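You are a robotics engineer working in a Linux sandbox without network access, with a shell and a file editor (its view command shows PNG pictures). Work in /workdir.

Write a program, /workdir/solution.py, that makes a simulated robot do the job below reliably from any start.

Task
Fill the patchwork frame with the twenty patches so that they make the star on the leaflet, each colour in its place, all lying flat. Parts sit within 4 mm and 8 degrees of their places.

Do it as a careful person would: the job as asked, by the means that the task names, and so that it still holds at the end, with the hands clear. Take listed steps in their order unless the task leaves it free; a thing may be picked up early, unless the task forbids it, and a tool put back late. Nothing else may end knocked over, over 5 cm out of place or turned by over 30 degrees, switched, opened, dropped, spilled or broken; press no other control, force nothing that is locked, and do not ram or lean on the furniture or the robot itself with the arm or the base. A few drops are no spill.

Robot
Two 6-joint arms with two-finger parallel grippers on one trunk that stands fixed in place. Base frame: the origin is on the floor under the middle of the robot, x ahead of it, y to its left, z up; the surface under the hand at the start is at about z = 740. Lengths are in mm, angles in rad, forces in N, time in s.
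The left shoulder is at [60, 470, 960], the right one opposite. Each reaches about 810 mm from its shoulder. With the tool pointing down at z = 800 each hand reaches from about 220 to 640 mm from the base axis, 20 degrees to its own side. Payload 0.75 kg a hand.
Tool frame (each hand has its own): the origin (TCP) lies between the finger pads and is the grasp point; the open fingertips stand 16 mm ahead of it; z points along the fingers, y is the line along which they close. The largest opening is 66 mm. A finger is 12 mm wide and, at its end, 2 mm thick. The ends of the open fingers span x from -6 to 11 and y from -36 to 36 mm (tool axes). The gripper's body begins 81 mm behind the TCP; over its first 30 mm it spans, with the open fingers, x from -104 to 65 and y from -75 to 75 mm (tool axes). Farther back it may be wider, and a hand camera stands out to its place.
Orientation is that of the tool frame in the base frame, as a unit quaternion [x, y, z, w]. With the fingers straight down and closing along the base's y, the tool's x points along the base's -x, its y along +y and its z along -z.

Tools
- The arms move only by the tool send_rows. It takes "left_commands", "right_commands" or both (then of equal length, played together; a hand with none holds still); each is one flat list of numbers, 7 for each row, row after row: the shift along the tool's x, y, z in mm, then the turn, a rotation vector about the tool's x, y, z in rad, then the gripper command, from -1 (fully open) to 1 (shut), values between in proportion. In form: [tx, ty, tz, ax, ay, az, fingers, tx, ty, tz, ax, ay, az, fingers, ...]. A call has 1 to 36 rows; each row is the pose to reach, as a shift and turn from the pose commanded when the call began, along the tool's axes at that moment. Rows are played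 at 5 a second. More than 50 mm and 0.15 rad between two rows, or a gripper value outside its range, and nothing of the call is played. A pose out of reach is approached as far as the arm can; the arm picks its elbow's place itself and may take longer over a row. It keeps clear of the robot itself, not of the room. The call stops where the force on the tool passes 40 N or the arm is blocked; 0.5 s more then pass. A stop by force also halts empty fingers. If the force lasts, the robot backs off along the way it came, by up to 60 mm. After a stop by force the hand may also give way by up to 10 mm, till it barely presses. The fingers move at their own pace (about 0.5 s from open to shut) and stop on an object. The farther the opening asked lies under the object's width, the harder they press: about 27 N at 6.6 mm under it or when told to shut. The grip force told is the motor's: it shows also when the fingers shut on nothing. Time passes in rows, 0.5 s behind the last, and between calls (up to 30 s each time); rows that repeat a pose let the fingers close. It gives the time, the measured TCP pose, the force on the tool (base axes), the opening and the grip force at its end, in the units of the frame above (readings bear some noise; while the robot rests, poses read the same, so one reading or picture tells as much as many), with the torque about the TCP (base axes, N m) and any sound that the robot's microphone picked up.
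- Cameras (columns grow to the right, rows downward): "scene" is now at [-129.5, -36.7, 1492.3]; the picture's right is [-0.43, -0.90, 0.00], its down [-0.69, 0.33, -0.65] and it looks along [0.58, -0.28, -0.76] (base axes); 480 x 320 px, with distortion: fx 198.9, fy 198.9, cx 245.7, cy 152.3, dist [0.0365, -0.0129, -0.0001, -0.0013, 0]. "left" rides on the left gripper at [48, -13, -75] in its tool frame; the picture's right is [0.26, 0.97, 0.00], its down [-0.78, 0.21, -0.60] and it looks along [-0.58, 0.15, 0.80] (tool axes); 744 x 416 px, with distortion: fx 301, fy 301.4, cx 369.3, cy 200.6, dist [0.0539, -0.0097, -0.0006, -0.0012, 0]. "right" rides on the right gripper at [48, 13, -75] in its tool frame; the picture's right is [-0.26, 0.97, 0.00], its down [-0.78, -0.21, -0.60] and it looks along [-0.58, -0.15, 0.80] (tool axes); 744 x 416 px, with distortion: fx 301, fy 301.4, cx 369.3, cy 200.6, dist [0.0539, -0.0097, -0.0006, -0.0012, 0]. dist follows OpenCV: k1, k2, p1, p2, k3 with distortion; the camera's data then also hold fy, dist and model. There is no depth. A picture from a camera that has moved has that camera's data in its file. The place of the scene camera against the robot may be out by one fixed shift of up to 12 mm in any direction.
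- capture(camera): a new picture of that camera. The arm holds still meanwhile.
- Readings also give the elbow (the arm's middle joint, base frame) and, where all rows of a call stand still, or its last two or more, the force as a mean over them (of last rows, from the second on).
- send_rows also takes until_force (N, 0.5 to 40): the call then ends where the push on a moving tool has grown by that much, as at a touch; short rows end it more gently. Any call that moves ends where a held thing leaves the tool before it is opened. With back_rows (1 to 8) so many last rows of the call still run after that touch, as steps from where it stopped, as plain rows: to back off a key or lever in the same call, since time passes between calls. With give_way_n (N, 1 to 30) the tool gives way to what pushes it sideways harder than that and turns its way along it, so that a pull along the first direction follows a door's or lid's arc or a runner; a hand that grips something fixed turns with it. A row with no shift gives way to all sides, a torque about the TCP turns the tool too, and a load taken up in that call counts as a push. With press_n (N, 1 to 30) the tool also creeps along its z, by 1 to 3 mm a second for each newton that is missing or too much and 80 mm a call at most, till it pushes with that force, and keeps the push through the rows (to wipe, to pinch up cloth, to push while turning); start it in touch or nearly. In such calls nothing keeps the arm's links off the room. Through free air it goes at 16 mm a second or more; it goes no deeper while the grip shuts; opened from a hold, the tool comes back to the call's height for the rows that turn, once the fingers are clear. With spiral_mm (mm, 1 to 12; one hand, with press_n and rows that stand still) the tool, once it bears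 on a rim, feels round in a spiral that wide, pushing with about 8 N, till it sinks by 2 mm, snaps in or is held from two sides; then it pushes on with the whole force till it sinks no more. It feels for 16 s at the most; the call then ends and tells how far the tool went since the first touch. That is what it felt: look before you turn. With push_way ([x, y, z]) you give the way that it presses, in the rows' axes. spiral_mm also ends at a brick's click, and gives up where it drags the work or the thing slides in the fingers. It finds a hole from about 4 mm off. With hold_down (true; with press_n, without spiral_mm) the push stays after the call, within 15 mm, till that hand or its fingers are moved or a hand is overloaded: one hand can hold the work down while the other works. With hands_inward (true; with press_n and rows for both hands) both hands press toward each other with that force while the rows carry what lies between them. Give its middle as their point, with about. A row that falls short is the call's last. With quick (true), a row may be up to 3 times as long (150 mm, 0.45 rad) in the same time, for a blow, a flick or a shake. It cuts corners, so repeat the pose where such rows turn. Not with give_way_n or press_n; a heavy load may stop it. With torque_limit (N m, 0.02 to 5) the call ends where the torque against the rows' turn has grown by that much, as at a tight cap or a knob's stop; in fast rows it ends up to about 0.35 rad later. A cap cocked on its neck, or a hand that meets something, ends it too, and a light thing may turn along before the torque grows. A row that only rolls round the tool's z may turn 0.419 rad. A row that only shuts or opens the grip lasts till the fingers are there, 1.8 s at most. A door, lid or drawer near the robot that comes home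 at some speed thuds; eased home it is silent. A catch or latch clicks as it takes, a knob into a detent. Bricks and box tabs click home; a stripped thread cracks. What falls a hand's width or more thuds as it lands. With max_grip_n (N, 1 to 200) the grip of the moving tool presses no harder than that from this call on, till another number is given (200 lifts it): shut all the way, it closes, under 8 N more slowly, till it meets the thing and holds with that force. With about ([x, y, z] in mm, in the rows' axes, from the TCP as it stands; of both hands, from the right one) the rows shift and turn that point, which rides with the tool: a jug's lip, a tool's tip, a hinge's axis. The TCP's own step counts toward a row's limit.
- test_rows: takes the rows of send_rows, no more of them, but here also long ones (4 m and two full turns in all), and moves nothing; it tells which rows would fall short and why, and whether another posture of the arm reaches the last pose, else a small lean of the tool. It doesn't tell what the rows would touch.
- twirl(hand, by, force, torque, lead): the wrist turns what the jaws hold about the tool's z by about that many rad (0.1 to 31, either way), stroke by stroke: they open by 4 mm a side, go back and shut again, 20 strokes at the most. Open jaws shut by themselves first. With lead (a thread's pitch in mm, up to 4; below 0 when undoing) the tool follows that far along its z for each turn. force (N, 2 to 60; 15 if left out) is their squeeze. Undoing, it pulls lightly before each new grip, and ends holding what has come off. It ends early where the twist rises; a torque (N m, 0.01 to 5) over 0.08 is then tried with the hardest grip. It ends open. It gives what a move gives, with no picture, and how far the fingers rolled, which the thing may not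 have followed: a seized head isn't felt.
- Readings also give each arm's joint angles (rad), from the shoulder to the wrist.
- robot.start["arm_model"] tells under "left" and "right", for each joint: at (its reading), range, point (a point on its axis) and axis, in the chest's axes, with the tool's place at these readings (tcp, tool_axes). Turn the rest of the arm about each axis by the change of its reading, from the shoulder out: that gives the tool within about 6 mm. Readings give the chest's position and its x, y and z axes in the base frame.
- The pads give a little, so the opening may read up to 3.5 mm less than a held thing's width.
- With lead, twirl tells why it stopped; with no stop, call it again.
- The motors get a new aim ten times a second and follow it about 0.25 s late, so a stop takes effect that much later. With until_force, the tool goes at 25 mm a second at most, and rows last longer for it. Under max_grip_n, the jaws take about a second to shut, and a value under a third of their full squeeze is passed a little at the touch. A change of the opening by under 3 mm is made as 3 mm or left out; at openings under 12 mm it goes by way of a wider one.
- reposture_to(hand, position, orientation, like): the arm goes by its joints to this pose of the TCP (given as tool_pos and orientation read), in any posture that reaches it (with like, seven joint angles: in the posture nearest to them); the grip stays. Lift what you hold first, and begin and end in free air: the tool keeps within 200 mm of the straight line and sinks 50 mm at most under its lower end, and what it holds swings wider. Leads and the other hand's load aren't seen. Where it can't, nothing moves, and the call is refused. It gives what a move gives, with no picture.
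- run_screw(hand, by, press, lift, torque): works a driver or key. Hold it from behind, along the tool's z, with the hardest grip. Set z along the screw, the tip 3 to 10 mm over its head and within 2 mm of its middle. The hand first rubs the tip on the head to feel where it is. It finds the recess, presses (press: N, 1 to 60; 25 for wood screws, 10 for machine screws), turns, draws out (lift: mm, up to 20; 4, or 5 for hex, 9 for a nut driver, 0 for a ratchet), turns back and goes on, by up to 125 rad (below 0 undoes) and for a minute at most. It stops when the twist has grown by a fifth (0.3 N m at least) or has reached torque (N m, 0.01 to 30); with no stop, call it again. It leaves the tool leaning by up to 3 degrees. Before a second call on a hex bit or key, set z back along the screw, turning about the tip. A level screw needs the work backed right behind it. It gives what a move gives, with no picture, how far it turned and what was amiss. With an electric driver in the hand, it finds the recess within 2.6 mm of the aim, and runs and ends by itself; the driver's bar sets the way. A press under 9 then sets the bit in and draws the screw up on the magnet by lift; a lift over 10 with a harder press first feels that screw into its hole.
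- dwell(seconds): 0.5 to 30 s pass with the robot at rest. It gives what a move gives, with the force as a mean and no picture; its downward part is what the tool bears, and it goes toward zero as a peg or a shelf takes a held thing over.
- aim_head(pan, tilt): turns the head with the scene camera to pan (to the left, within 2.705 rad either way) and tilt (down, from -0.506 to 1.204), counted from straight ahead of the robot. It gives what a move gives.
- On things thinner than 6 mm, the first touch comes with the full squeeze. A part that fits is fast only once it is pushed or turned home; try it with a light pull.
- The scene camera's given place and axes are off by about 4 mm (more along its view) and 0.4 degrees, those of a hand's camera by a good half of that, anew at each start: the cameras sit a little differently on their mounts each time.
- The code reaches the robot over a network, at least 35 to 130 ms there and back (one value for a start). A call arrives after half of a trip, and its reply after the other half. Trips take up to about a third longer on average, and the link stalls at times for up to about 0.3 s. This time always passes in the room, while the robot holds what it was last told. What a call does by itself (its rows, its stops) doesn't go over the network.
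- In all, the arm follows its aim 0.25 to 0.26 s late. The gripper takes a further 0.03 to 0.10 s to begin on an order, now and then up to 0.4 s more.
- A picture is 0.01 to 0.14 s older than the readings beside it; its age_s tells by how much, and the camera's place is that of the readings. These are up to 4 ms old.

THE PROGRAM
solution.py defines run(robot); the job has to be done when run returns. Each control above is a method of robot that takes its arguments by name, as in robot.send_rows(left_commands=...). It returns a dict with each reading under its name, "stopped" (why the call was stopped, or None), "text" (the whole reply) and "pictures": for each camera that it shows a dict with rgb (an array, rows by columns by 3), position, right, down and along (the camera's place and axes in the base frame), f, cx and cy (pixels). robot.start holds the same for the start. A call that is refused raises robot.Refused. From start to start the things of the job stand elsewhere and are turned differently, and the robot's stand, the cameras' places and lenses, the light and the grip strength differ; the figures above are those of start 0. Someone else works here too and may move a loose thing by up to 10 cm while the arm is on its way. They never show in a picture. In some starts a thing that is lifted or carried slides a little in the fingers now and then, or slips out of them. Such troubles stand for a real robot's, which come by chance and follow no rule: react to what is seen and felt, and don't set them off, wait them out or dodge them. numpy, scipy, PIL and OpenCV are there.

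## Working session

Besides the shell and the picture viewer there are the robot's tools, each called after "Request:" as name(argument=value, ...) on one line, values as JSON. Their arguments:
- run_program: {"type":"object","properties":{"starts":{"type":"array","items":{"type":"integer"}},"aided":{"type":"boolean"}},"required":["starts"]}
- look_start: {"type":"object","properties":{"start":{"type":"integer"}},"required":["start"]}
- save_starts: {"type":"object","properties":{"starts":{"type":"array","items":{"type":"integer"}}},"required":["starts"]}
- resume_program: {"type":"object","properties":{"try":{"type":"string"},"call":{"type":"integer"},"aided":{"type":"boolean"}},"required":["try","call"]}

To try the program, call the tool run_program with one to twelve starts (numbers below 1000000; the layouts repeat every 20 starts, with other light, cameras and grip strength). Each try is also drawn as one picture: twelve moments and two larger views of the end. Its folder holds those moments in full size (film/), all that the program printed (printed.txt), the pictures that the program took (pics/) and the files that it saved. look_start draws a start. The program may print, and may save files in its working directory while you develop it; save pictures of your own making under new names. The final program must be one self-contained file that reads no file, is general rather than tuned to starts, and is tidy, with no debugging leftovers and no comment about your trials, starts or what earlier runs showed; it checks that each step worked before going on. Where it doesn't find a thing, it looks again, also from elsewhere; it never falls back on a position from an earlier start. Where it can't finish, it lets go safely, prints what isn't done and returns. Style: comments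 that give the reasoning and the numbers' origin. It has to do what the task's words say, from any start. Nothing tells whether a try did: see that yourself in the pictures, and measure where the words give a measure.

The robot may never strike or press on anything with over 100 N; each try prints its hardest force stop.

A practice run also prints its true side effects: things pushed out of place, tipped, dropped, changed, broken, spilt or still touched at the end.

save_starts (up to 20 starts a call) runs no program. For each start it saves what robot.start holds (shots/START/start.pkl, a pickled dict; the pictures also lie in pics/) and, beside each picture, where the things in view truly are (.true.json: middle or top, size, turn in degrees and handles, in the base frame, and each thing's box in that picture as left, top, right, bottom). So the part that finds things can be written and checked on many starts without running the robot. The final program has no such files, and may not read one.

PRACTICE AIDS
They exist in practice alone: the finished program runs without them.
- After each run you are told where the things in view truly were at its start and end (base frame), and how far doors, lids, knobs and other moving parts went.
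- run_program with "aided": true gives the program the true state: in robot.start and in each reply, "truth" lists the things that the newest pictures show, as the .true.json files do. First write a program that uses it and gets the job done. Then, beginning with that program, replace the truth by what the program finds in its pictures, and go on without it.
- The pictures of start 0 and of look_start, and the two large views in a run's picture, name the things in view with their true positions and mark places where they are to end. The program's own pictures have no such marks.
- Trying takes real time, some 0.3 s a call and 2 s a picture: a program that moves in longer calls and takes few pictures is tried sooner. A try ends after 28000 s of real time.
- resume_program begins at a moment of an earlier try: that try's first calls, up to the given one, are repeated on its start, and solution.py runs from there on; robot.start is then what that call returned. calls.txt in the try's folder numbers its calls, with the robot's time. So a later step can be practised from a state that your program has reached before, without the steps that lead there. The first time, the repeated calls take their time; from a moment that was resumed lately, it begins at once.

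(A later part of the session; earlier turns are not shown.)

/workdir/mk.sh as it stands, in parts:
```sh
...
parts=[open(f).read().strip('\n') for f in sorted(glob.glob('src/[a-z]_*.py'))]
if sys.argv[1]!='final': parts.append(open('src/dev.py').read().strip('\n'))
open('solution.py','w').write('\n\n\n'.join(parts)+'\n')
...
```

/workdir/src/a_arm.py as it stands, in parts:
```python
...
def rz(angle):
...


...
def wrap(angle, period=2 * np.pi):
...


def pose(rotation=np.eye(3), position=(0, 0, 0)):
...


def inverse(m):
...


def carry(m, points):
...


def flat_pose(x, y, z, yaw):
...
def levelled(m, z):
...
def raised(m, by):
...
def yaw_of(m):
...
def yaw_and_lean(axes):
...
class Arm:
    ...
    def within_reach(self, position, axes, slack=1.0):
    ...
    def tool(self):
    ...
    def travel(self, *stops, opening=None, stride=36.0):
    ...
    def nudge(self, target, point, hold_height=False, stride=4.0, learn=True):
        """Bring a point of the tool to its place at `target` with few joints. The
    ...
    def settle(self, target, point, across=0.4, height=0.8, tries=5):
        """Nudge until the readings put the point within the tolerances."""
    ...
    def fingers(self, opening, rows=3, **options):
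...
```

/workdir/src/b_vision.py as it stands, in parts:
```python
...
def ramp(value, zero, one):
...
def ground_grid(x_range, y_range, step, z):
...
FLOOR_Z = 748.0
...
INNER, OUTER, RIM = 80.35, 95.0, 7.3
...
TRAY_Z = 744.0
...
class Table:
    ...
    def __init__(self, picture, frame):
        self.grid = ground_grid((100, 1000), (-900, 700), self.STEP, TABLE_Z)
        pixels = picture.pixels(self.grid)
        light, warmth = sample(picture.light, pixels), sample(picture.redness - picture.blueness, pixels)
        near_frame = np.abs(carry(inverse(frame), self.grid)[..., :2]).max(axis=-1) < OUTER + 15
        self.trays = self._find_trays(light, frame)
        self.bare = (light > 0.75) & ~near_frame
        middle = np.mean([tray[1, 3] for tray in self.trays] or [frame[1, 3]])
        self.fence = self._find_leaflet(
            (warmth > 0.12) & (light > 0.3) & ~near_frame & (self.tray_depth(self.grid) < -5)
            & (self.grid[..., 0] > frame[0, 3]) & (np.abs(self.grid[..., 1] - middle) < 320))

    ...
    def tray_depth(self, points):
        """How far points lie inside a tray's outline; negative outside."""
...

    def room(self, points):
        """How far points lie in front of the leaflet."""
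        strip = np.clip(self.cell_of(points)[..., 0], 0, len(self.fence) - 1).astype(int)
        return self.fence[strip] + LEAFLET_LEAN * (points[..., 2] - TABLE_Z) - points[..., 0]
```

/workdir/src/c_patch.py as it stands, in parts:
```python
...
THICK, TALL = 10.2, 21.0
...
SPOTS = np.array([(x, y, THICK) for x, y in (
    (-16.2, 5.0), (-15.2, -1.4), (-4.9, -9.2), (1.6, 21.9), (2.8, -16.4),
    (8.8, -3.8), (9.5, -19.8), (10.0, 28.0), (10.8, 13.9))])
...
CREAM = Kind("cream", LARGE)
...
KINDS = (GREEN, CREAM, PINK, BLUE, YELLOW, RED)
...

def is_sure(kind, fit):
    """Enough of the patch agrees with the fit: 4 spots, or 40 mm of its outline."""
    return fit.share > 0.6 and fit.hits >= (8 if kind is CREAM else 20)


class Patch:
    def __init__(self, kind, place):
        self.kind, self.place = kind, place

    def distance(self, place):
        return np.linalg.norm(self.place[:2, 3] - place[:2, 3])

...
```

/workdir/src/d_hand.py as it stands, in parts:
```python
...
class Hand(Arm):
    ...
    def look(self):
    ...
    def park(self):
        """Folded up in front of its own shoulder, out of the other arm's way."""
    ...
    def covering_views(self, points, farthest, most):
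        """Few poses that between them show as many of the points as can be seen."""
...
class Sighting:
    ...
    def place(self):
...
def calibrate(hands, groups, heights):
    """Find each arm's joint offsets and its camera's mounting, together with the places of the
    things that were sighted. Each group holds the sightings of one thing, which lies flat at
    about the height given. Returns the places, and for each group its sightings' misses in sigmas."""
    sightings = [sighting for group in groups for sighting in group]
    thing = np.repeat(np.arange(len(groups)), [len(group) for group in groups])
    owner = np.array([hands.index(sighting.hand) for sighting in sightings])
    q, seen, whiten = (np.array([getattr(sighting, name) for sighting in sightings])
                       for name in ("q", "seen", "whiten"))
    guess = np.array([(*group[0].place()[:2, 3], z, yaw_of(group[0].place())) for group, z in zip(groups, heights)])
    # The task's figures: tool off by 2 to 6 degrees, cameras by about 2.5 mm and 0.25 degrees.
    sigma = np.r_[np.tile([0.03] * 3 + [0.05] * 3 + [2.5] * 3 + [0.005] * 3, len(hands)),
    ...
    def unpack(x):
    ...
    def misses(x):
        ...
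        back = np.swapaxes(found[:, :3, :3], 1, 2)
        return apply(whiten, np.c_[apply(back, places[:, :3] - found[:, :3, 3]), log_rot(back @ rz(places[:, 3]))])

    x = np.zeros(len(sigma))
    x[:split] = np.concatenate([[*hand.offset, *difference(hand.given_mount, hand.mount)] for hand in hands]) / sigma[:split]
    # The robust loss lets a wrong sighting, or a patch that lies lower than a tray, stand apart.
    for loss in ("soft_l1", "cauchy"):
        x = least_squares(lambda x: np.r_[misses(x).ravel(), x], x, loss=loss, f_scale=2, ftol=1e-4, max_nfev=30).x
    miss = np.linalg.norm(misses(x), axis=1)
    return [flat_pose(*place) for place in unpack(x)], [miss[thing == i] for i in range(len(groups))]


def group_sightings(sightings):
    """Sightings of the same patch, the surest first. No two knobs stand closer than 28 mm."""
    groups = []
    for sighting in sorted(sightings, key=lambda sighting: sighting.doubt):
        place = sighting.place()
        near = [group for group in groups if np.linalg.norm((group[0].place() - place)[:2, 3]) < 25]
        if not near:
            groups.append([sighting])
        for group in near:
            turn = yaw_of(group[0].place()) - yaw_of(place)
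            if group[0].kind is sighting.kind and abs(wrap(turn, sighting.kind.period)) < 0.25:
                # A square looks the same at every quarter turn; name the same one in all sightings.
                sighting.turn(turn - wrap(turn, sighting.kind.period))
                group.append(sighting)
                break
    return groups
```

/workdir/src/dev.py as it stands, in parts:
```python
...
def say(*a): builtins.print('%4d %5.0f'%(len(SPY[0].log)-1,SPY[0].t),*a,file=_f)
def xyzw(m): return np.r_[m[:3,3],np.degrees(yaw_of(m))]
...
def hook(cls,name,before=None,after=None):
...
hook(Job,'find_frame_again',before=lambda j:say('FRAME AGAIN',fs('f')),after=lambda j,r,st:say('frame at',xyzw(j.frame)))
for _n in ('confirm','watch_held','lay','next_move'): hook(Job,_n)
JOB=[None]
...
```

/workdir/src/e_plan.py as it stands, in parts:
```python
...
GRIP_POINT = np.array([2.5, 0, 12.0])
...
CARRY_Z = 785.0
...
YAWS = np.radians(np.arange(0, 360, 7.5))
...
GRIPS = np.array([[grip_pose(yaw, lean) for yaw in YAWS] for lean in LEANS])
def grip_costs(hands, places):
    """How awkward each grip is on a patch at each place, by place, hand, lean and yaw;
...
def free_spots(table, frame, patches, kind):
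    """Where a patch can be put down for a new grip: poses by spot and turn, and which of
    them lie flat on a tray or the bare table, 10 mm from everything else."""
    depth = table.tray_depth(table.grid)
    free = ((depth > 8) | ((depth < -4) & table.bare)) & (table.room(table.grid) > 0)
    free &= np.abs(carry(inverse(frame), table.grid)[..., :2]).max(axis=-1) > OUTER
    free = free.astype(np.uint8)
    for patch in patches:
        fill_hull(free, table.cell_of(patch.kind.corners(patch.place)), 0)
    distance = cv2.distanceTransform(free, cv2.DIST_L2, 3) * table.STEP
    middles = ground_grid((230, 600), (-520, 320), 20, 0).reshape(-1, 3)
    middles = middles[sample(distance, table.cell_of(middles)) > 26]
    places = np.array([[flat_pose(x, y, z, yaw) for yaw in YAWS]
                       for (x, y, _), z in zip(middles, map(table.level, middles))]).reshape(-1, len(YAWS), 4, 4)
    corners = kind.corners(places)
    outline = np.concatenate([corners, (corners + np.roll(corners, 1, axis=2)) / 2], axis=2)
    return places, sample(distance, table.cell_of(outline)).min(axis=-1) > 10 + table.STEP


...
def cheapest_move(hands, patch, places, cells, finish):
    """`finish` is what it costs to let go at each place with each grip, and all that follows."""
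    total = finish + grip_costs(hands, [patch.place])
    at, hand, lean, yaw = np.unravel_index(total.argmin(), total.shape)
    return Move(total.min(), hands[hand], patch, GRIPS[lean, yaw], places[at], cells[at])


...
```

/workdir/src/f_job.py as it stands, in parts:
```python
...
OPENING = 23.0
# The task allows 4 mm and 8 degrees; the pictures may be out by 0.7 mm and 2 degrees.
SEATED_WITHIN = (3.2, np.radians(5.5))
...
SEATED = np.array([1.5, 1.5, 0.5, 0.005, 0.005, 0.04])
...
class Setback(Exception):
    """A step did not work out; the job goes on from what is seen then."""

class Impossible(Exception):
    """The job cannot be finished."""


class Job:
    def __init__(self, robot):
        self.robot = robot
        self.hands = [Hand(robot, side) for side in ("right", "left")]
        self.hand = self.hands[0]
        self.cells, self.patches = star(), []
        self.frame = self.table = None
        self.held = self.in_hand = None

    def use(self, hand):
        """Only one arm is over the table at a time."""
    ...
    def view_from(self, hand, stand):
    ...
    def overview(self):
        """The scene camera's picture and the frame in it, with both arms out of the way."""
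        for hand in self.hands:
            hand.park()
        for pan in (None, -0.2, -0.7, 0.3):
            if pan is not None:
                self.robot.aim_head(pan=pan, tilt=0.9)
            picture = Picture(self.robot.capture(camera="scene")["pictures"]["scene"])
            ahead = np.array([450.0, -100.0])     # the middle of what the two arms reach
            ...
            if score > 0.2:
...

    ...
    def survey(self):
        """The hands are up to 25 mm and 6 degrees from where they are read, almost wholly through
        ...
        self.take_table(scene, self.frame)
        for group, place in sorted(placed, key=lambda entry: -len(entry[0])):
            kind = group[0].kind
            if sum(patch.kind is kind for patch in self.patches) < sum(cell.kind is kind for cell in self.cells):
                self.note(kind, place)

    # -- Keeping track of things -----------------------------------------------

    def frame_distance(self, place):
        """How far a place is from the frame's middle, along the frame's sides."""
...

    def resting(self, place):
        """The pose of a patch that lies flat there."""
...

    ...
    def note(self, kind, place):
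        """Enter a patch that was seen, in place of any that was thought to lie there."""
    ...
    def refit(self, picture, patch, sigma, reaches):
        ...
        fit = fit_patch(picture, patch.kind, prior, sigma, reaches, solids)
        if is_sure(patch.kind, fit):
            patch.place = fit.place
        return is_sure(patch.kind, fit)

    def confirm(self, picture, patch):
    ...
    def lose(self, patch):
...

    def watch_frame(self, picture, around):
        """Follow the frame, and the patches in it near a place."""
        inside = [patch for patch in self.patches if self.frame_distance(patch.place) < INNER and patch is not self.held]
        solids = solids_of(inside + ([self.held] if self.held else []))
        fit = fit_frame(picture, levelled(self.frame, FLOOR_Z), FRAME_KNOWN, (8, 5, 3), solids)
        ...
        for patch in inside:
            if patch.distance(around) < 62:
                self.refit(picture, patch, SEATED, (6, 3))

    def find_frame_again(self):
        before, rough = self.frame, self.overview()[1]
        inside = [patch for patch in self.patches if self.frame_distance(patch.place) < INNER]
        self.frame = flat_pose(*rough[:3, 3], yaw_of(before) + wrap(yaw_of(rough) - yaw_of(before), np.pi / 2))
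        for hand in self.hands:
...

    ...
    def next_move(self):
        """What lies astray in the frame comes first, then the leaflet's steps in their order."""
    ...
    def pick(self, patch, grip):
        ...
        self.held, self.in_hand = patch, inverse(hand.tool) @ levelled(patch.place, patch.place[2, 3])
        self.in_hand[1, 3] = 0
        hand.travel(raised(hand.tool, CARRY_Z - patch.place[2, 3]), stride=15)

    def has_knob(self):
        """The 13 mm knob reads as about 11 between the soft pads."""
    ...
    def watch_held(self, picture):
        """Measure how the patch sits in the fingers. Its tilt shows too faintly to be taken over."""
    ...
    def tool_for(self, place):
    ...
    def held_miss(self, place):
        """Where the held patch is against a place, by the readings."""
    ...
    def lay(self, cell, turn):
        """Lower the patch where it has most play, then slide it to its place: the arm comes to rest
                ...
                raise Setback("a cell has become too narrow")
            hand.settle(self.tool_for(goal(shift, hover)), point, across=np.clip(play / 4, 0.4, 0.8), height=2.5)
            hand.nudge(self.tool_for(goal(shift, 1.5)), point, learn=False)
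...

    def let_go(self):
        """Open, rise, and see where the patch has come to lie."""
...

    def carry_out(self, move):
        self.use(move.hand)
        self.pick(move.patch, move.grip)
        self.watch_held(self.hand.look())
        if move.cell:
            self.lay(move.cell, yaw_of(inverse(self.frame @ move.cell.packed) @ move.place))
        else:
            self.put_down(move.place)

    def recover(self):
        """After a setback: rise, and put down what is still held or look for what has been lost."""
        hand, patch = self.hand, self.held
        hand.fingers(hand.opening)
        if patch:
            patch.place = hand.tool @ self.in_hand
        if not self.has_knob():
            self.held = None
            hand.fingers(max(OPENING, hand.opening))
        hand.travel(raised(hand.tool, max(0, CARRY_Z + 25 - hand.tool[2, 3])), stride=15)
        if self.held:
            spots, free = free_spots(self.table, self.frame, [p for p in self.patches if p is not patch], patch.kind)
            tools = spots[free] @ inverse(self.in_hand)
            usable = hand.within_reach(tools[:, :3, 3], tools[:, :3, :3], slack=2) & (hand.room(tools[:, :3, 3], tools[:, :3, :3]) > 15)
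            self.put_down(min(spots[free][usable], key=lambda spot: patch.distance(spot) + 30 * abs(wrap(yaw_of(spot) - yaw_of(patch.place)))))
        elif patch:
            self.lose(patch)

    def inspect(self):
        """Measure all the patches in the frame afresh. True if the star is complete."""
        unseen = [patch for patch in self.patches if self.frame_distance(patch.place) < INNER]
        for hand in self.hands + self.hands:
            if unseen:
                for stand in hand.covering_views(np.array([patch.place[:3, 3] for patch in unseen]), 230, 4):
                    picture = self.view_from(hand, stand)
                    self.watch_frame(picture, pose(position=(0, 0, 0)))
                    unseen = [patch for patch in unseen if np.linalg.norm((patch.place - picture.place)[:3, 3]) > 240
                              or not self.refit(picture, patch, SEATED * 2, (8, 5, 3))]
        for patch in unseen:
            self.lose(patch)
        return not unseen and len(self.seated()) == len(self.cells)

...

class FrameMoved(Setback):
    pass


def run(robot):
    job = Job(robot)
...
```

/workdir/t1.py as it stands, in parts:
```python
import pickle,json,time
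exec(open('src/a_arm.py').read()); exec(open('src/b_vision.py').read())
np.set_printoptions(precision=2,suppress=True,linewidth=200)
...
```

```bash
cd /workdir
python3 - <<'P'
def sub(f,*pairs):
    s=open(f).read()
    for a,b in zip(pairs[::2],pairs[1::2]):
        assert s.count(a)==1,(f,a,s.count(a)); s=s.replace(a,b)
    open(f,'w').write(s)
open('ed.py','w').write('''def sub(f,*pairs):
    s=open(f).read()
    for a,b in zip(pairs[::2],pairs[1::2]):
        assert s.count(a)==1,(f,a,s.count(a)); s=s.replace(a,b)
    open(f,'w').write(s)
def between(f,a,b,new):
    s=open(f).read(); i=s.index(a); j=s.index(b,i) if b else len(s); open(f,'w').write(s[:i]+new+s[j:])
''')
P
python3 - <<'P'
from ed import *
sub('src/c_patch.py','''def is_sure(kind, fit):
    """Enough of the patch agrees with the fit: 4 spots, or 40 mm of its outline."""
    return fit.share > 0.6 and fit.hits >= (8 if kind is CREAM else 20)
''','''def is_sure(kind, fit, held=False):
    """Enough of the patch agrees with the fit: 4 spots or 40 mm of its outline, or half of
    that where the fingers cover it."""
    return fit.share > 0.6 and fit.hits >= (8 if kind is CREAM else 20) / (1 + held)
''','''        self.kind, self.place = kind, place

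    def distance''','''        self.kind, self.place = kind, place
        self.failed_yaws = []     # of the grips that have not worked on it

    def distance''')
sub('src/d_hand.py','''Returns the places, and for each group its sightings' misses in sigmas."""''','''Returns the places."""''',
'''    miss = np.linalg.norm(misses(x), axis=1)
    return [flat_pose(*place) for place in unpack(x)], [miss[thing == i] for i in range(len(groups))]
''','''    return [flat_pose(*place) for place in unpack(x)]
''')
sub('src/e_plan.py','''    total = finish + grip_costs(hands, [patch.place])
''','''    failed = sum(ramp(np.abs(wrap(YAWS - yaw)), 0.8, 0.3) for yaw in patch.failed_yaws)
    total = finish + grip_costs(hands, [patch.place]) + failed
''','''    free = ((depth > 8) | ((depth < -4) & table.bare)) & (table.room(table.grid) > 0)
''','''    free = ((depth > 8) | ((depth < -4) & table.bare)) & ~table.taken & (table.room(table.grid) > 0)
''')
sub('src/b_vision.py','''        self.bare = (light > 0.75) & ~near_frame
''','''        self.bare = (light > 0.75) & ~near_frame
        self.taken = np.zeros_like(self.bare)
''','''    def room(self, points):''','''    def keep_off(self, place):
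        """Something may lie there that isn't known as a patch."""
        self.taken |= np.linalg.norm(self.grid[..., :2] - place[:2, 3], axis=-1) < 35

    def room(self, points):''')
f='src/f_job.py'
sub(f,'''class Impossible(Exception):''','''class FrameMoved(Setback):
    """The frame is not where it was."""


class Impossible(Exception):''','''class FrameMoved(Setback):
    pass


''','')
between(f,'''        groups = []
        for _ in range(3):''','''        for hand in self.hands:
            hand.calibrated''','''        calibrate(self.hands, [of_frame], [FLOOR_Z])
        for _ in range(2):
            groups = group_sightings(of_patches)
            frame, *places = calibrate(self.hands, [of_frame] + groups, [FLOOR_Z] + [TRAY_Z] * len(groups))
        self.frame = levelled(frame, FLOOR_Z)
''')
sub(f,'''        for group, place in sorted(placed, key=lambda entry: -len(entry[0])):
''','''        for group, place in sorted(zip(groups, places), key=lambda entry: -len(entry[0])):
''','''                self.note(kind, place)

    # -- Keeping''','''                self.note(kind, place)
            else:
                self.table.keep_off(place)

    # -- Keeping''','''        if is_sure(patch.kind, fit):
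            patch.place = fit.place
        return is_sure(patch.kind, fit)
''','''        sure = is_sure(patch.kind, fit, patch is self.held)
        if sure:
            patch.place = fit.place
        return sure
''','''    def watch_frame(self, picture, around):
        """Follow the frame, and the patches in it near a place."""''','''    def watch_frame(self, picture, around=None):
        """Follow the frame, and the patches in it near a place."""''','''            if patch.distance(around) < 62:''','''            if around is not None and patch.distance(around) < 62:''',
'''self.watch_frame(picture, pose(position=(0, 0, 0)))''','''self.watch_frame(picture)''')
between(f,'''            hand.settle(self.tool_for(goal(shift, hover))''','''    def let_go(self)''','''            hand.settle(self.tool_for(goal(shift, hover)), point, across=np.clip(play / 3, 0.6, 1.2), height=2.5)
            # On the rim it would stand 7 mm high, on a neighbour 10.
            if self.lower_to(goal(shift, SLIDE_HEIGHT), within=2.5):
                break
        else:
            raise Setback("a patch doesn't go into its cell")
        for height, within in ((SLIDE_HEIGHT, 0.7), (0.0, 1.0)):
            for _ in range(3):
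                miss = self.held_miss(goal(height=height))
                if np.hypot(*miss[:2]) < within and miss[2] < 2:
                    break
                hand.nudge(self.tool_for(goal(height=height)), point, hold_height=abs(miss[2]) < 1.5, stride=2, learn=False)
        self.let_go()

    def lower_to(self, place, within):
        """Does the held patch get down to a place? Friction may cut the first go short."""
        for _ in range(2):
            self.hand.nudge(self.tool_for(place), self.in_hand[:3, 3], learn=False)
            if self.held_miss(place)[2] < within:
                return True
        return False

    def put_down(self, place):
        hand = self.hand
        hand.travel(self.tool_for(levelled(place, CARRY_Z)))
        hand.travel(self.tool_for(raised(place, 2)), stride=12)
        if not self.lower_to(place, within=3):
            self.table.keep_off(place)
            raise Setback("something is in the way of a patch")
        self.let_go()

''')
sub(f,'''# The task allows 4 mm''','''# A patch slides to its place this far over the floor, clear of it but held in by the rim.
SLIDE_HEIGHT = 3.5
# The task allows 4 mm''')
between(f,'''    def carry_out(self, move):''',None,'''    def carry_out(self, move):
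        self.use(move.hand)
        move.patch.failed_yaws.append(yaw_and_lean(move.grip[:3, :3])[0])
        self.pick(move.patch, move.grip)
        self.watch_held(self.hand.look())
        if move.cell:
            self.lay(move.cell, yaw_of(inverse(self.frame @ move.cell.packed) @ move.place))
        else:
            self.put_down(move.place)
        move.patch.failed_yaws.pop()

    def spot_for_held(self):
        """The nearest free spot that the hand reaches with the grip it has."""
        hand, patch = self.hand, self.held
        spots, free = free_spots(self.table, self.frame, [other for other in self.patches if other is not patch], patch.kind)
        tools = self.tool_for(spots[free])
        position, axes = tools[:, :3, 3], tools[:, :3, :3]
        spots = spots[free][hand.within_reach(position, axes, slack=2) & (hand.room(position, axes) > 15)]
        return min(spots, key=lambda spot: patch.distance(spot) + 30 * abs(wrap(yaw_of(spot) - yaw_of(patch.place))),
                   default=self.picked_from)

    def recover(self):
        """After a setback: rise, and put down what is still held or look for what has been lost."""
        hand, patch = self.hand, self.held
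        hand.fingers(hand.opening)
        if patch:
            patch.place = hand.tool @ self.in_hand
        if not self.has_knob():
            self.held = None
            hand.fingers(max(OPENING, hand.opening))
        hand.travel(raised(hand.tool, max(0, CARRY_Z + 25 - hand.tool[2, 3])), stride=15)
        if self.held:
            self.put_down(self.spot_for_held())
        elif patch:
            self.lose(patch)

    def inspect(self):
        """Measure all the patches in the frame afresh. True if the star is complete."""
        unseen = self.in_frame()
        for hand in self.hands + self.hands:
            if unseen:
                for stand in hand.covering_views(np.array([patch.place[:3, 3] for patch in unseen]), 230, 4):
                    picture = self.view_from(hand, stand)
                    self.watch_frame(picture)
                    unseen = [patch for patch in unseen if np.linalg.norm((patch.place - picture.place)[:3, 3]) > 240
                              or not self.refit(picture, patch, SEATED * 2, (8, 5, 3))]
        for patch in unseen:
            self.lose(patch)
        return not unseen and len(self.seated()) == len(self.cells)

    # -- Bringing the frame within reach ------------------------------------------

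    def reaches_cells(self, frame):
        """Is there a grip for every cell? A square may be laid at any quarter turn, which only renames its grips."""
        costs = grip_costs(self.hands, [frame @ cell.packed for cell in self.cells])
        return np.isfinite(costs).any(axis=(1, 2, 3)).all()

    def pull_frame(self):
        """Where the frame stands beyond the arms' reach, draw it nearer by its rim, no farther than need be."""
        shifts = sorted(ground_grid((-120, 1), (-60, 61), 10, 0).reshape(-1, 3), key=np.linalg.norm)
        outline = ground_grid((-OUTER, OUTER + 1), (-OUTER, OUTER + 1), OUTER / 4, 0).reshape(-1, 3)
        loose = [patch for patch in self.patches if patch not in self.in_frame()]
        for shift in shifts:
            goal = pose(position=shift) @ self.frame
            swept = np.vstack([carry(self.frame, outline) + share * shift for share in (0.5, 1)])
            clear = self.table.tray_depth(swept).max() < -3 and all(
                np.abs(carry(inverse(goal), patch.place[:3, 3])[:2]).max() > OUTER + 25 for patch in loose)
            # The soft arm lets the frame lag by up to 10 mm.
            if clear and self.reaches_cells(pose(position=(10, 0, 0)) @ goal):
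                break
        else:
            raise Impossible("the frame is out of reach and has no room to come nearer")
        # The fingers close across the rim, with their tips 2 mm over the floor.
        rims = [self.frame @ pose(rz(turn)) @ flat_pose((INNER + OUTER) / 2, 0, 0.5 - THICK, 0)
                for turn in np.arange(4) * np.pi / 2]
        rims = [rim for rim in rims if all(patch.distance(rim) > 55 for patch in self.patches)]
        costs = grip_costs(self.hands, rims) + grip_costs(self.hands, pose(position=shift) @ rims) if rims else np.inf
        costs = np.where(np.abs(np.cos(YAWS)) < 0.01, costs, np.inf)
        if not np.isfinite(costs).any():
            raise Impossible("the frame is out of reach and its rim cannot be gripped")
        rim, hand, lean, yaw = np.unravel_index(costs.argmin(), costs.shape)
        grip, hand = inverse(self.frame) @ rims[rim] @ GRIPS[lean, yaw], self.hands[hand]
        self.use(hand)
        hand.travel(raised(self.frame @ grip, 45), opening=2 * OPENING)
        self.watch_frame(hand.look())
        target = levelled(self.frame, self.frame[2, 3]) @ grip
        hand.travel(raised(target, 1), stride=12)
        hand.settle(target, GRIP_POINT, across=1.5, height=1.0)
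        hand.fingers(0)
        hand.travel(pose(position=shift) @ hand.tool, stride=6)
        hand.fingers(2 * OPENING)
        hand.travel(raised(hand.tool, 45), stride=12)
        self.find_frame_again()

    # -- The whole job --------------------------------------------------------------

    def do(self):
        self.survey()
        trouble = None
        # Twenty patches, a new grip for half of them, and as many tries again to spare.
        for _ in range(70):
            try:
                if trouble:
                    self.recover()
                    if isinstance(trouble, FrameMoved):
                        self.find_frame_again()
                    trouble = None
                if not self.reaches_cells(self.frame):
                    self.pull_frame()
                elif move := self.next_move():
                    self.carry_out(move)
                elif self.inspect():
                    return
            except (Setback, Stopped) as setback:
                trouble = trouble if isinstance(trouble, FrameMoved) else setback
        raise Impossible("too many tries have failed")

    def stand_down(self):
        """Leave nothing in the fingers and the arms clear of the table."""
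        for _ in range(3):
            try:
                if self.held or self.hand.tool[2, 3] < CARRY_Z:
                    self.recover()
                for hand in self.hands:
                    hand.park()
                return
            except (Setback, Stopped):
                pass

    def missing(self):
        seated = self.seated() if self.patches else {}
        names = [cell.kind.name for cell in self.cells if cell not in seated]
        return ", ".join(f"{names.count(kind.name)} {kind.name}" for kind in KINDS if kind.name in names)


def run(robot):
    job = Job(robot)
    try:
        job.do()
        print("The star is complete.")
    except (Impossible, Stopped) as reason:
        print(f"Not done: {reason}. Patches not in place: {job.missing() or 'unknown'}.")
    job.stand_down()
''')
sub(f,'''        self.held = self.in_hand = None
''','''        self.held = self.in_hand = self.picked_from = None
''','''        self.in_hand[1, 3] = 0
''','''        self.in_hand[1, 3] = 0
        self.picked_from = self.resting(patch.place)
''','''    def resting(self, place):''','''    def in_frame(self):
        return [patch for patch in self.patches if self.frame_distance(patch.place) < INNER and patch is not self.held]

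    def resting(self, place):''','''        inside = [patch for patch in self.patches if self.frame_distance(patch.place) < INNER and patch is not self.held]
        solids''','''        inside = self.in_frame()
        solids''','''        before, rough = self.frame, self.overview()[1]
        inside = [patch for patch in self.patches if self.frame_distance(patch.place) < INNER]
''','''        before, inside, rough = self.frame, self.in_frame(), self.overview()[1]
''')
sub('src/dev.py',"for _n in ('confirm',","hook(Job,'pull_frame',before=lambda j:say('PULL',xyzw(j.frame)))\nfor _n in ('put_down','confirm',")
P
./mk.sh
```

```text
1885 solution.py
```

Request:
run_program(starts=[2,0], aided=true)

```text
start 2: the program ran to its end; ended at 2217 s after 958 calls; force stops 0; side effects: none; picture: runs/013_start2/film.png
truly, at the start (base frame, mm): patchwork frame middle [407.0, -151.0, 748.0], turned -90.0 degrees; square patch middle [442.0, -319.0, 755.0], turned -178.0 degrees; large triangle patch middle [508.0, -453.0, 755.0], turned -91.0 degrees; small triangle patch middle [296.0, -397.0, 755.0], turned -83.0 degrees; small triangle patch middle [295.0, 208.0, 755.0], turned 179.0 degrees; square patch middle [280.0, -294.0, 755.0], turned -92.0 degrees; square patch middle [444.0, 194.0, 755.0], turned 84.0 degrees; large triangle patch middle [508.0, -337.0, 755.0], turned -96.0 degrees; small triangle patch middle [287.0, 137.0, 755.0], turned 84.0 degrees; small triangle patch middle [370.0, -469.0, 755.0], turned -3.0 degrees; square patch middle [354.0, 51.0, 755.0], turned 168.0 degrees; square patch middle [371.0, 202.0, 755.0], turned -94.0 degrees; large triangle patch middle [510.0, 36.0, 755.0], turned 69.0 degrees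; small triangle patch middle [366.0, -321.0, 755.0], turned -174.0 degrees; small triangle patch middle [435.0, -431.0, 755.0], turned 136.0 degrees; square patch middle [294.0, -471.0, 755.0], turned -87.0 degrees
truly, at the end (base frame, mm): patchwork frame middle [409.0, -148.0, 748.0], turned -90.0 degrees; square patch middle [470.0, -89.0, 759.0], turned 180.0 degrees; large triangle patch middle [508.0, -453.0, 755.0], turned -91.0 degrees; small triangle patch middle [296.0, -397.0, 755.0], turned -83.0 degrees; small triangle patch middle [295.0, 208.0, 755.0], turned 179.0 degrees; square patch middle [280.0, -294.0, 755.0], turned -92.0 degrees; square patch middle [350.0, -209.0, 759.0], turned 179.0 degrees; large triangle patch middle [470.0, -150.0, 759.0], turned -90.0 degrees; small triangle patch middle [287.0, 137.0, 755.0], turned 84.0 degrees; small triangle patch middle [370.0, -469.0, 755.0], turned -3.0 degrees; square patch middle [354.0, 50.0, 755.0], turned 168.0 degrees; square patch middle [470.0, -209.0, 759.0], turned 180.0 degrees; large triangle patch middle [409.0, -88.0, 759.0], turned 0.0 degrees; small triangle patch middle [366.0, -321.0, 755.0], turned -174.0 degrees; small triangle patch middle [435.0, -431.0, 755.0], turned 136.0 degrees; square patch middle [294.0, -471.0, 755.0], turned -87.0 degrees
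Not done: too many tries have failed. Patches not in place: 2 cream, 4 pink, 4 blue, 2 yellow, 2 red.

start 0: the program ran to its end; ended at 2923 s after 1495 calls; force stops 0; side effects: none; picture: runs/013_start0/film.png
truly, at the start (base frame, mm): patchwork frame middle [533.0, -149.0, 748.0], turned -88.0 degrees; square patch middle [543.0, -309.0, 755.0], turned 143.0 degrees; large triangle patch middle [608.0, -453.0, 755.0], turned -91.0 degrees; small triangle patch middle [396.0, -397.0, 755.0], turned -83.0 degrees; small triangle patch middle [403.0, 201.0, 755.0], turned -178.0 degrees; square patch middle [395.0, -306.0, 755.0], turned 175.0 degrees; square patch middle [552.0, 194.0, 755.0], turned 86.0 degrees; large triangle patch middle [612.0, -317.0, 755.0], turned 83.0 degrees; small triangle patch middle [398.0, 129.0, 755.0], turned 87.0 degrees; small triangle patch middle [470.0, -469.0, 755.0], turned -3.0 degrees; square patch middle [469.0, 46.0, 755.0], turned 170.0 degrees; square patch middle [479.0, 198.0, 755.0], turned -91.0 degrees; large triangle patch middle [610.0, 56.0, 755.0], turned -97.0 degrees; small triangle patch middle [466.0, -321.0, 755.0], turned -174.0 degrees; small triangle patch middle [544.0, -469.0, 755.0], turned 5.0 degrees; square patch middle [396.0, -459.0, 755.0], turned 141.0 degrees
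truly, at the end (base frame, mm): patchwork frame middle [533.0, -148.0, 748.0], turned -88.0 degrees; square patch middle [470.0, -90.0, 759.0], turned -178.0 degrees; large triangle patch middle [532.0, -87.0, 759.0], turned 2.0 degrees; small triangle patch middle [557.0, -208.0, 759.0], turned -177.0 degrees; small triangle patch middle [553.0, -86.0, 759.0], turned 92.0 degrees; square patch middle [514.0, -126.0, 759.0], turned -87.0 degrees; square patch middle [596.0, -206.0, 759.0], turned -88.0 degrees; large triangle patch middle [392.0, -180.0, 751.0], turned 90.0 degrees; small triangle patch middle [593.0, -123.0, 759.0], turned -87.0 degrees; small triangle patch middle [515.0, -209.0, 759.0], turned -88.0 degrees; square patch middle [553.0, -126.0, 759.0], turned 92.0 degrees; square patch middle [475.0, -211.0, 759.0], turned 92.0 degrees; large triangle patch middle [535.0, -209.0, 759.0], turned -178.0 degrees; small triangle patch middle [475.0, -173.0, 759.0], turned 92.0 degrees; small triangle patch middle [474.0, -129.0, 759.0], turned -178.0 degrees; square patch middle [555.0, -168.0, 759.0], turned 3.0 degrees
Not done: too many tries have failed. Patches not in place: 1 cream.
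```

```bash
cd /workdir; grep -v nudge runs/013_start2/dev.txt | grep -n -m1 -A25 '!!' | cut -c1-150; tail -1 runs/013_start2/dev.txt; echo; grep -E 'MOVE|LAID|!!|HUNT|hunt|INSP|insp|STOP|END|survey|PULL|FRAME' runs/013_start0/dev.txt | cut -c1-150 | head -120
```

```text
52: 198   405 !! confirm Setback('a cream patch is not where it was')
53- 198   405 RECOVER width 66.1
54- 201   409 == MOVE right cream [ 509.  -454.8  744.    -1.1] -> cell 1 [ 470.8 -153.1  748.2   -0.8] grip 128 lean -0 cost 0.7
55- 203   412    refit cream  False 0.57/26 d[-2.1 -1.6 -0.2 -0.1 -0.  -0.7]
56- 203   412 HUNT cream [ 509.  -454.8] (50, 140)
57- 209   422 hunt True
58- 209   422 !! confirm Setback('a cream patch is not where it was')
59- 209   422 RECOVER width 66.1
60- 212   427 == MOVE right cream [ 510.  -455.3  744.    -1. ] -> cell 1 [ 470.8 -153.1  748.2   -0.8] grip 128 lean -0 cost 0.7
61- 214   432    refit cream  False 0.55/26 d[-2.8 -1.2  0.1 -0.  -0.  -0.2]
62- 214   432 HUNT cream [ 510.  -455.3] (50, 140)
63- 220   444 hunt True
64- 220   444 !! confirm Setback('a cream patch is not where it was')
65- 220   444 RECOVER width 65.8
66- 223   448 == MOVE right cream [ 508.2 -455.9  744.    -0.6] -> cell 1 [ 470.8 -153.1  748.2   -0.8] grip 128 lean -0 cost 0.7
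67- 225   454    refit cream  False 0.56/27 d[-1.1 -0.3 -0.3  0.  -0.1 -0.9]
68- 225   454 HUNT cream [ 508.2 -455.9] (50, 140)
69- 233   468 hunt True
70- 233   468 !! confirm Setback('a cream patch is not where it was')
71- 233   468 RECOVER width 66.1
72- 236   473 == MOVE right cream [ 432.1 -332.2  744.    11.6] -> cell 1 [ 470.8 -153.1  748.2   -0.8] grip 128 lean -8 cost 0.2
73- 238   477    refit cream  True 0.69/37 d[-0.7 -1.5 -0.2  0.  -0.1  0.1]
74- 243   486    picked width 11.2 [ 4.9  0.  29. ]
75- 244   486    refit cream held True 0.67/37 d[ 0.3  1.2  0.2 -0.  -0.2 -0.3]
76- 247   490    refit green nb False 1.00/9 d[ 0.6  0.2 -0.  -0.  -0.   0.5]
77- 247   490    refit green nb False 0.33/2 d[-0.1  0.   0.  -0.   0.  -0. ]
 958  2217 END pics 299 real 1035 cpu 141

  75   177 survey [ 534.9 -150.   748.     2. ] [4, 3, 4, 4, 2, 2] [-9.   1.5 -0.8 14.6 -0.4 18. ] [ 29.4  -5.3  -1.1 -81.8   5.3  15.8]
  75   177 == MOVE right green [ 544.5 -309.8  744.    52.1] -> cell 5 [472.1 -91.5 748.   92. ] grip 90 lean -0 cost 0.0
  93   213    LAID off packed [ 0.7 -0.7  1.8] -0.2 deg
  93   213 == MOVE left green [480.2 196.9 744.   -0.7] -> spot [330. -20. 740.  75.] grip -0 lean -0 cost 3.3
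 112   249 == MOVE right green [329.7 -19.9 740.2  74.9] -> cell 10 [ 476.8 -212.9  747.2 -177.7] grip -0 lean -0 cost 0.0
 132   288    LAID off packed [0.3 0.2 0.9] 0.4 deg
 132   288 == MOVE left green [554.3 192.4 744.   86.3] -> spot [330. -20. 740.  75.] grip 180 lean -8 cost 4.0
 151   323 == MOVE right green [329.9 -18.6 740.1  75.2] -> cell 15 [ 597.4 -208.7  747.1  -87.9] grip -45 lean 8 cost 0.5
 170   360 HUNT green [ 597.8 -208.2] (50, 140)
 173   371 hunt True
 173   371 !! confirm Setback('a green patch is not where it was')
 176   375 == MOVE right green [ 599.6 -213.5  746.7    2.4] -> cell 15 [ 597.4 -208.5  746.8    2.1] grip -0 lean -15 cost 0.7
 199   410    LAID off packed [ 0.6  0.3 -0.2] 0.1 deg
 199   410 == MOVE left green [547.8  95.4 744.   20.1] -> spot [370. -40. 740.   0.] grip 105 lean 15 cost 6.4
 217   442 == MOVE right green [371.1 -39.9 740.3   0.2] -> cell 0 [593.5 -87.1 746.8 -87.8] grip -45 lean 25 cost 2.4
 239   484    LAID off packed [-0.1 -0.6 -0.2] -0.4 deg
 239   484 == MOVE right cream [ 612.6 -455.1  744.    -1.2] -> cell 11 [ 472.2 -151.5  747.2 -178. ] grip -0 lean -0 cost 0.0
 241   490 HUNT cream [ 612.6 -455.1] (50, 140)
 253   512 hunt False
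 253   512 !! confirm Setback('a cream patch is not where it was')
 256   517 == MOVE right cream [ 610.2 -318.3  744.   172.4] -> cell 11 [ 472.2 -151.5  747.2 -178. ] grip 150 lean -8 cost 0.2
 279   554    LAID off packed [1.2 0.8 0.2] 0.3 deg
 279   554 == MOVE left cream [617.3  52.7 744.   -5.9] -> spot [370. -40. 740. -90.] grip 158 lean 35 cost 8.7
 290   581 !! pick Setback('the fingers missed the knob')
 293   585 == MOVE left cream [616.   53.1 744.1  -7.2] -> spot [370. -40. 740. -90.] grip 158 lean 30 cost 8.8
 304   600 !! watch_held Setback('the patch has slipped in the fingers')
 312   612 == MOVE left cream [594.3  58.8 743.7  -0.2] -> spot [390.  -40.  740.  -37.5] grip 112 lean 30 cost 7.5
 324   637 !! watch_held Setback('the patch has slipped in the fingers')
 332   649 == MOVE left cream [594.6  55.  744.1   6.7] -> spot [390.  -40.  740.  -37.5] grip 112 lean 30 cost 8.2
 349   674 == MOVE right cream [391.3 -39.3 740.  -36.8] -> cell 16 [ 538.2 -213.1  747.2  -87.9] grip -0 lean -0 cost 0.0
 357   691 !! watch_held Setback('the patch has slipped in the fingers')
 365   702 == MOVE right cream [390.9 -39.3 740.1 -37.1] -> cell 16 [ 538.2 -213.1  747.2  -87.9] grip 53 lean -0 cost 0.0
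 367   705 HUNT cream [390.9 -39.3] (50, 140)
 372   721 hunt True
 372   721 !! confirm Setback('a cream patch is not where it was')
 375   726 == MOVE right cream [390.  -39.1 740.  -36.5] -> cell 16 [ 538.2 -213.1  747.2  -87.9] grip -0 lean -0 cost 0.0
 384   743 !! watch_held Setback('the patch has slipped in the fingers')
 392   755 == MOVE right cream [391.4 -38.2 740.3 -37.6] -> cell 16 [ 538.2 -213.1  747.2  -87.9] grip 53 lean -0 cost 0.0
 394   758 HUNT cream [392.  -37.8] (50, 140)
 399   774 hunt True
 399   774 !! confirm Setback('a cream patch is not where it was')
 402   778 == MOVE right cream [391.  -39.3 740.  -36.8] -> cell 16 [ 538.2 -213.1  747.2  -87.9] grip -0 lean -0 cost 0.0
 414   800 !! watch_held Setback('the patch has slipped in the fingers')
 422   811 == MOVE right cream [391.9 -39.8 740.2 -38.3] -> cell 16 [ 538.2 -213.1  747.2  -87.9] grip 53 lean -0 cost 0.0
 424   814 HUNT cream [392.2 -39.5] (50, 140)
 429   830 hunt True
 429   830 !! confirm Setback('a cream patch is not where it was')
 432   834 == MOVE right cream [391.4 -40.1 740.  -37.2] -> cell 16 [ 538.2 -213.1  747.2  -87.9] grip -0 lean -0 cost 0.0
 444   856 !! watch_held Setback('the patch has slipped in the fingers')
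 452   868 == MOVE right cream [390.2 -41.1 740.3 -36.7] -> cell 16 [ 538.2 -213.1  747.2  -87.9] grip 53 lean -0 cost 0.0
 454   871 HUNT cream [390.4 -40.8] (50, 140)
 459   887 hunt True
 459   887 !! confirm Setback('a cream patch is not where it was')
 462   891 == MOVE right cream [389.9 -42.  740.  -36.1] -> cell 16 [ 538.2 -213.1  747.2  -87.9] grip -0 lean -0 cost 0.0
 474   913 !! watch_held Setback('the patch has slipped in the fingers')
 482   924 == MOVE right cream [390.8 -39.5 740.1 -37. ] -> cell 16 [ 538.2 -213.1  747.2  -87.9] grip 53 lean -0 cost 0.0
 484   928 HUNT cream [390.8 -39.5] (50, 140)
 489   943 hunt True
 489   943 !! confirm Setback('a cream patch is not where it was')
 492   948 == MOVE right cream [390.6 -40.1 740.  -36.3] -> cell 16 [ 538.2 -213.1  747.2  -87.9] grip -0 lean -0 cost 0.0
 500   964 !! watch_held Setback('the patch has slipped in the fingers')
 508   975 == MOVE right cream [391.7 -39.2 740.1 -37.6] -> cell 16 [ 538.2 -213.1  747.2  -87.9] grip 53 lean -0 cost 0.0
 510   979 HUNT cream [391.7 -39.2] (50, 140)
 515   995 hunt True
 515   995 !! confirm Setback('a cream patch is not where it was')
 518   999 == MOVE right cream [391.6 -40.1 740.  -37.1] -> cell 16 [ 538.2 -213.1  747.2  -87.9] grip -0 lean -0 cost 0.0
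 528  1018 !! watch_held Setback('the patch has slipped in the fingers')
 536  1029 == MOVE right cream [390.6 -39.4 740.1 -37.5] -> cell 16 [ 538.2 -213.1  747.2  -87.9] grip 53 lean -0 cost 0.0
 546  1045 !! watch_held Setback('the patch has slipped in the fingers')
 554  1057 == MOVE right cream [ 552.  -318.6  744.2  -89.5] -> cell 16 [ 538.4 -213.2  747.1  -88.1] grip 105 lean -0 cost 0.0
 561  1068 !! watch_held Setback('the patch has slipped in the fingers')
 569  1079 == MOVE right cream [ 550.5 -320.5  743.8  -90.2] -> cell 16 [ 538.4 -213.2  747.1  -88.1] grip 158 lean -0 cost 0.0
 588  1107    LAID off packed [0.9 0.8 0.1] 0.3 deg
 588  1107 HUNT cream [ 535.9 -149. ] (200, 650)
 653  1230 hunt True
 653  1230 == MOVE right cream [ 612.2 -454.3  744.    -1.2] -> cell 6 [533.8 -84.9 746.9  91.9] grip 105 lean 15 cost 0.7
 687  1287    LAID off packed [ 2.2 -0.3 -0.1] 0.2 deg
 687  1287 HUNT cream [ 536. -149.] (200, 650)
 766  1450 hunt True
 766  1450 == MOVE left cream [615.9 165.  744.  170.1] -> spot [390. -40. 740.  90.] grip -8 lean 20 cost 6.0
 784  1486 HUNT cream [390.2 -39.2] (50, 140)
 795  1521 hunt True
 795  1521 !! confirm Setback('a cream patch is not where it was')
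 798  1526 == MOVE right cream [392.8 -36.4 740.   88.3] -> cell 1 [ 600.1 -146.8  747.5    1.9] grip -135 lean 20 cost 1.2
 820  1562    LAID off packed [ 0.4  0.8 -0. ] -0.7 deg
 820  1562 == MOVE right pink [ 538.3 -477.4  744.     4.9] -> cell 13 [ 482.3 -122.   747.  -178.1] grip -0 lean -0 cost 0.0
 841  1601    LAID off packed [-0.2 -0.4 -0.3] 0.5 deg
 841  1601 == MOVE right blue [ 473.9 -314.2  744.  -174.8] -> cell 12 [ 484.1 -179.8  747.4   92.1] grip 38 lean -0 cost 0.0
 859  1642    LAID off packed [1.  0.2 0. ] 1.0 deg
 859  1642 == MOVE right pink [ 463.9 -476.5  744.    -3.4] -> cell 18 [ 509.  -203.2  747.   -88. ] grip -0 lean -0 cost 0.1
 877  1675    LAID off packed [ 0.8  0.9 -0.5] -0.2 deg
 877  1675 == MOVE right blue [ 389.9 -391.6  744.   -83.9] -> cell 17 [ 566.7 -201.   747.4 -177.9] grip 75 lean 8 cost 0.2
 894  1705    LAID off packed [ 0.6  1.2 -0. ] 0.1 deg
 894  1705 == MOVE right blue [ 504.2 -387.3  744.   -69.6] -> cell 7 [505.3 -97.5 747.3   2.1] grip 7 lean -8 cost 0.2
 915  1739    LAID off packed [ 1.4  1.1 -0.2] -0.9 deg
 915  1739 == MOVE right blue [506.3 -95.9 747.5   1.3] -> cell 7 [504.9 -97.1 747.7   2.1] grip 23 lean -8 cost 0.2
 933  1763    LAID off packed [-0.7 -0.3 -0.1] -1.0 deg
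 933  1763 == MOVE right cream [537.9 -84.6 747.6  91.8] -> cell 6 [533.4 -85.2 747.6  92.1] grip 142 lean 15 cost 0.7
 955  1798    LAID off packed [-0.7 -0.7 -0. ] 0.1 deg
 955  1798 == MOVE left pink [470.3 116.2 744.   -6. ] -> spot [330. -20. 740.   0.] grip 68 lean -0 cost 3.9
 974  1834 == MOVE right pink [330.8 -21.  739.8   0.5] -> cell 3 [ 590.2 -175.6  747.4    2.1] grip 7 lean -15 cost 0.7
 991  1866    LAID off packed [-0.2 -0.4 -0.5] -0.8 deg
 991  1866 == MOVE left pink [ 410.9  206.9  744.  -178. ] -> spot [330. -20. 740.   0.] grip 68 lean -0 cost 4.4
1010  1904 == MOVE right pink [330.8 -20.7 739.6   0.5] -> cell 8 [562.8 -95.1 747.1  92.1] grip 142 lean 20 cost 1.2
1035  1956    LAID off packed [1.2 1.3 0. ] 0.2 deg
1035  1956 == MOVE left blue [406.4 120.1 744.   88. ] -> spot [330. -20. 740.   0.] grip 68 lean -0 cost 4.5
1055  2002 == MOVE right blue [331.5 -20.5 739.9  -0.2] -> cell 2 [ 588.3 -118.4  747.4  -88. ] grip -45 lean 20 cost 1.4
1078  2044    LAID off packed [ 0.5  0.9 -0.2] -0.6 deg
1078  2044 == MOVE right red [ 396.4 -306.3  744.    -4.9] -> cell 9 [ 514.4 -128.7  747.3   92.1] grip -120 lean -8 cost 0.2
1101  2080    LAID off packed [ 0.9  0.  -0. ] 1.1 deg
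1101  2080 == MOVE right red [ 396.9 -459.4  744.    50.4] -> cell 19 [ 557.8 -169.2  747.2  -87.9] grip -38 lean 8 cost 0.2
1127  2122    LAID off packed [ 0.8 -0.3 -0.4] 0.5 deg
1127  2122 == MOVE right yellow [397.2  49.6 744.   84.2] -> cell 14 [ 516.1 -170.9  746.9    2. ] grip 135 lean 15 cost 1.0
1162  2182    LAID off packed [0.6 0.3 0.5] 0.5 deg
1162  2182 == MOVE right yellow [471.2  44.9 744.   80.4] -> cell 4 [ 556.4 -127.2  747.1    2. ] grip 165 lean 25 cost 2.5
1184  2228    LAID off packed [-0.1  0.1  0.3] -0.4 deg
1184  2228 INSPECT
1195  2249 inspect False 2.1/0 2.7/0 3.7/0 2.0/1 2.3/1 1.9/0 0.4/1 1.8/1 2.8/0 2.8/1 2.1/0 1.7/0 0.8/0 3.2/0 0.9/0 0.8/0 1.1/0 1.4/0 0.9/0 3.5/1
1195  2249 == MOVE right pink [ 480.7 -123.   747.7 -178.5] -> cell 13 [ 482.6 -122.8  747.8 -178.1] grip -0 lean -0 cost 0.0
1229  2304    LAID off packed [ 1.  -0.2  0. ] 0.1 deg
```

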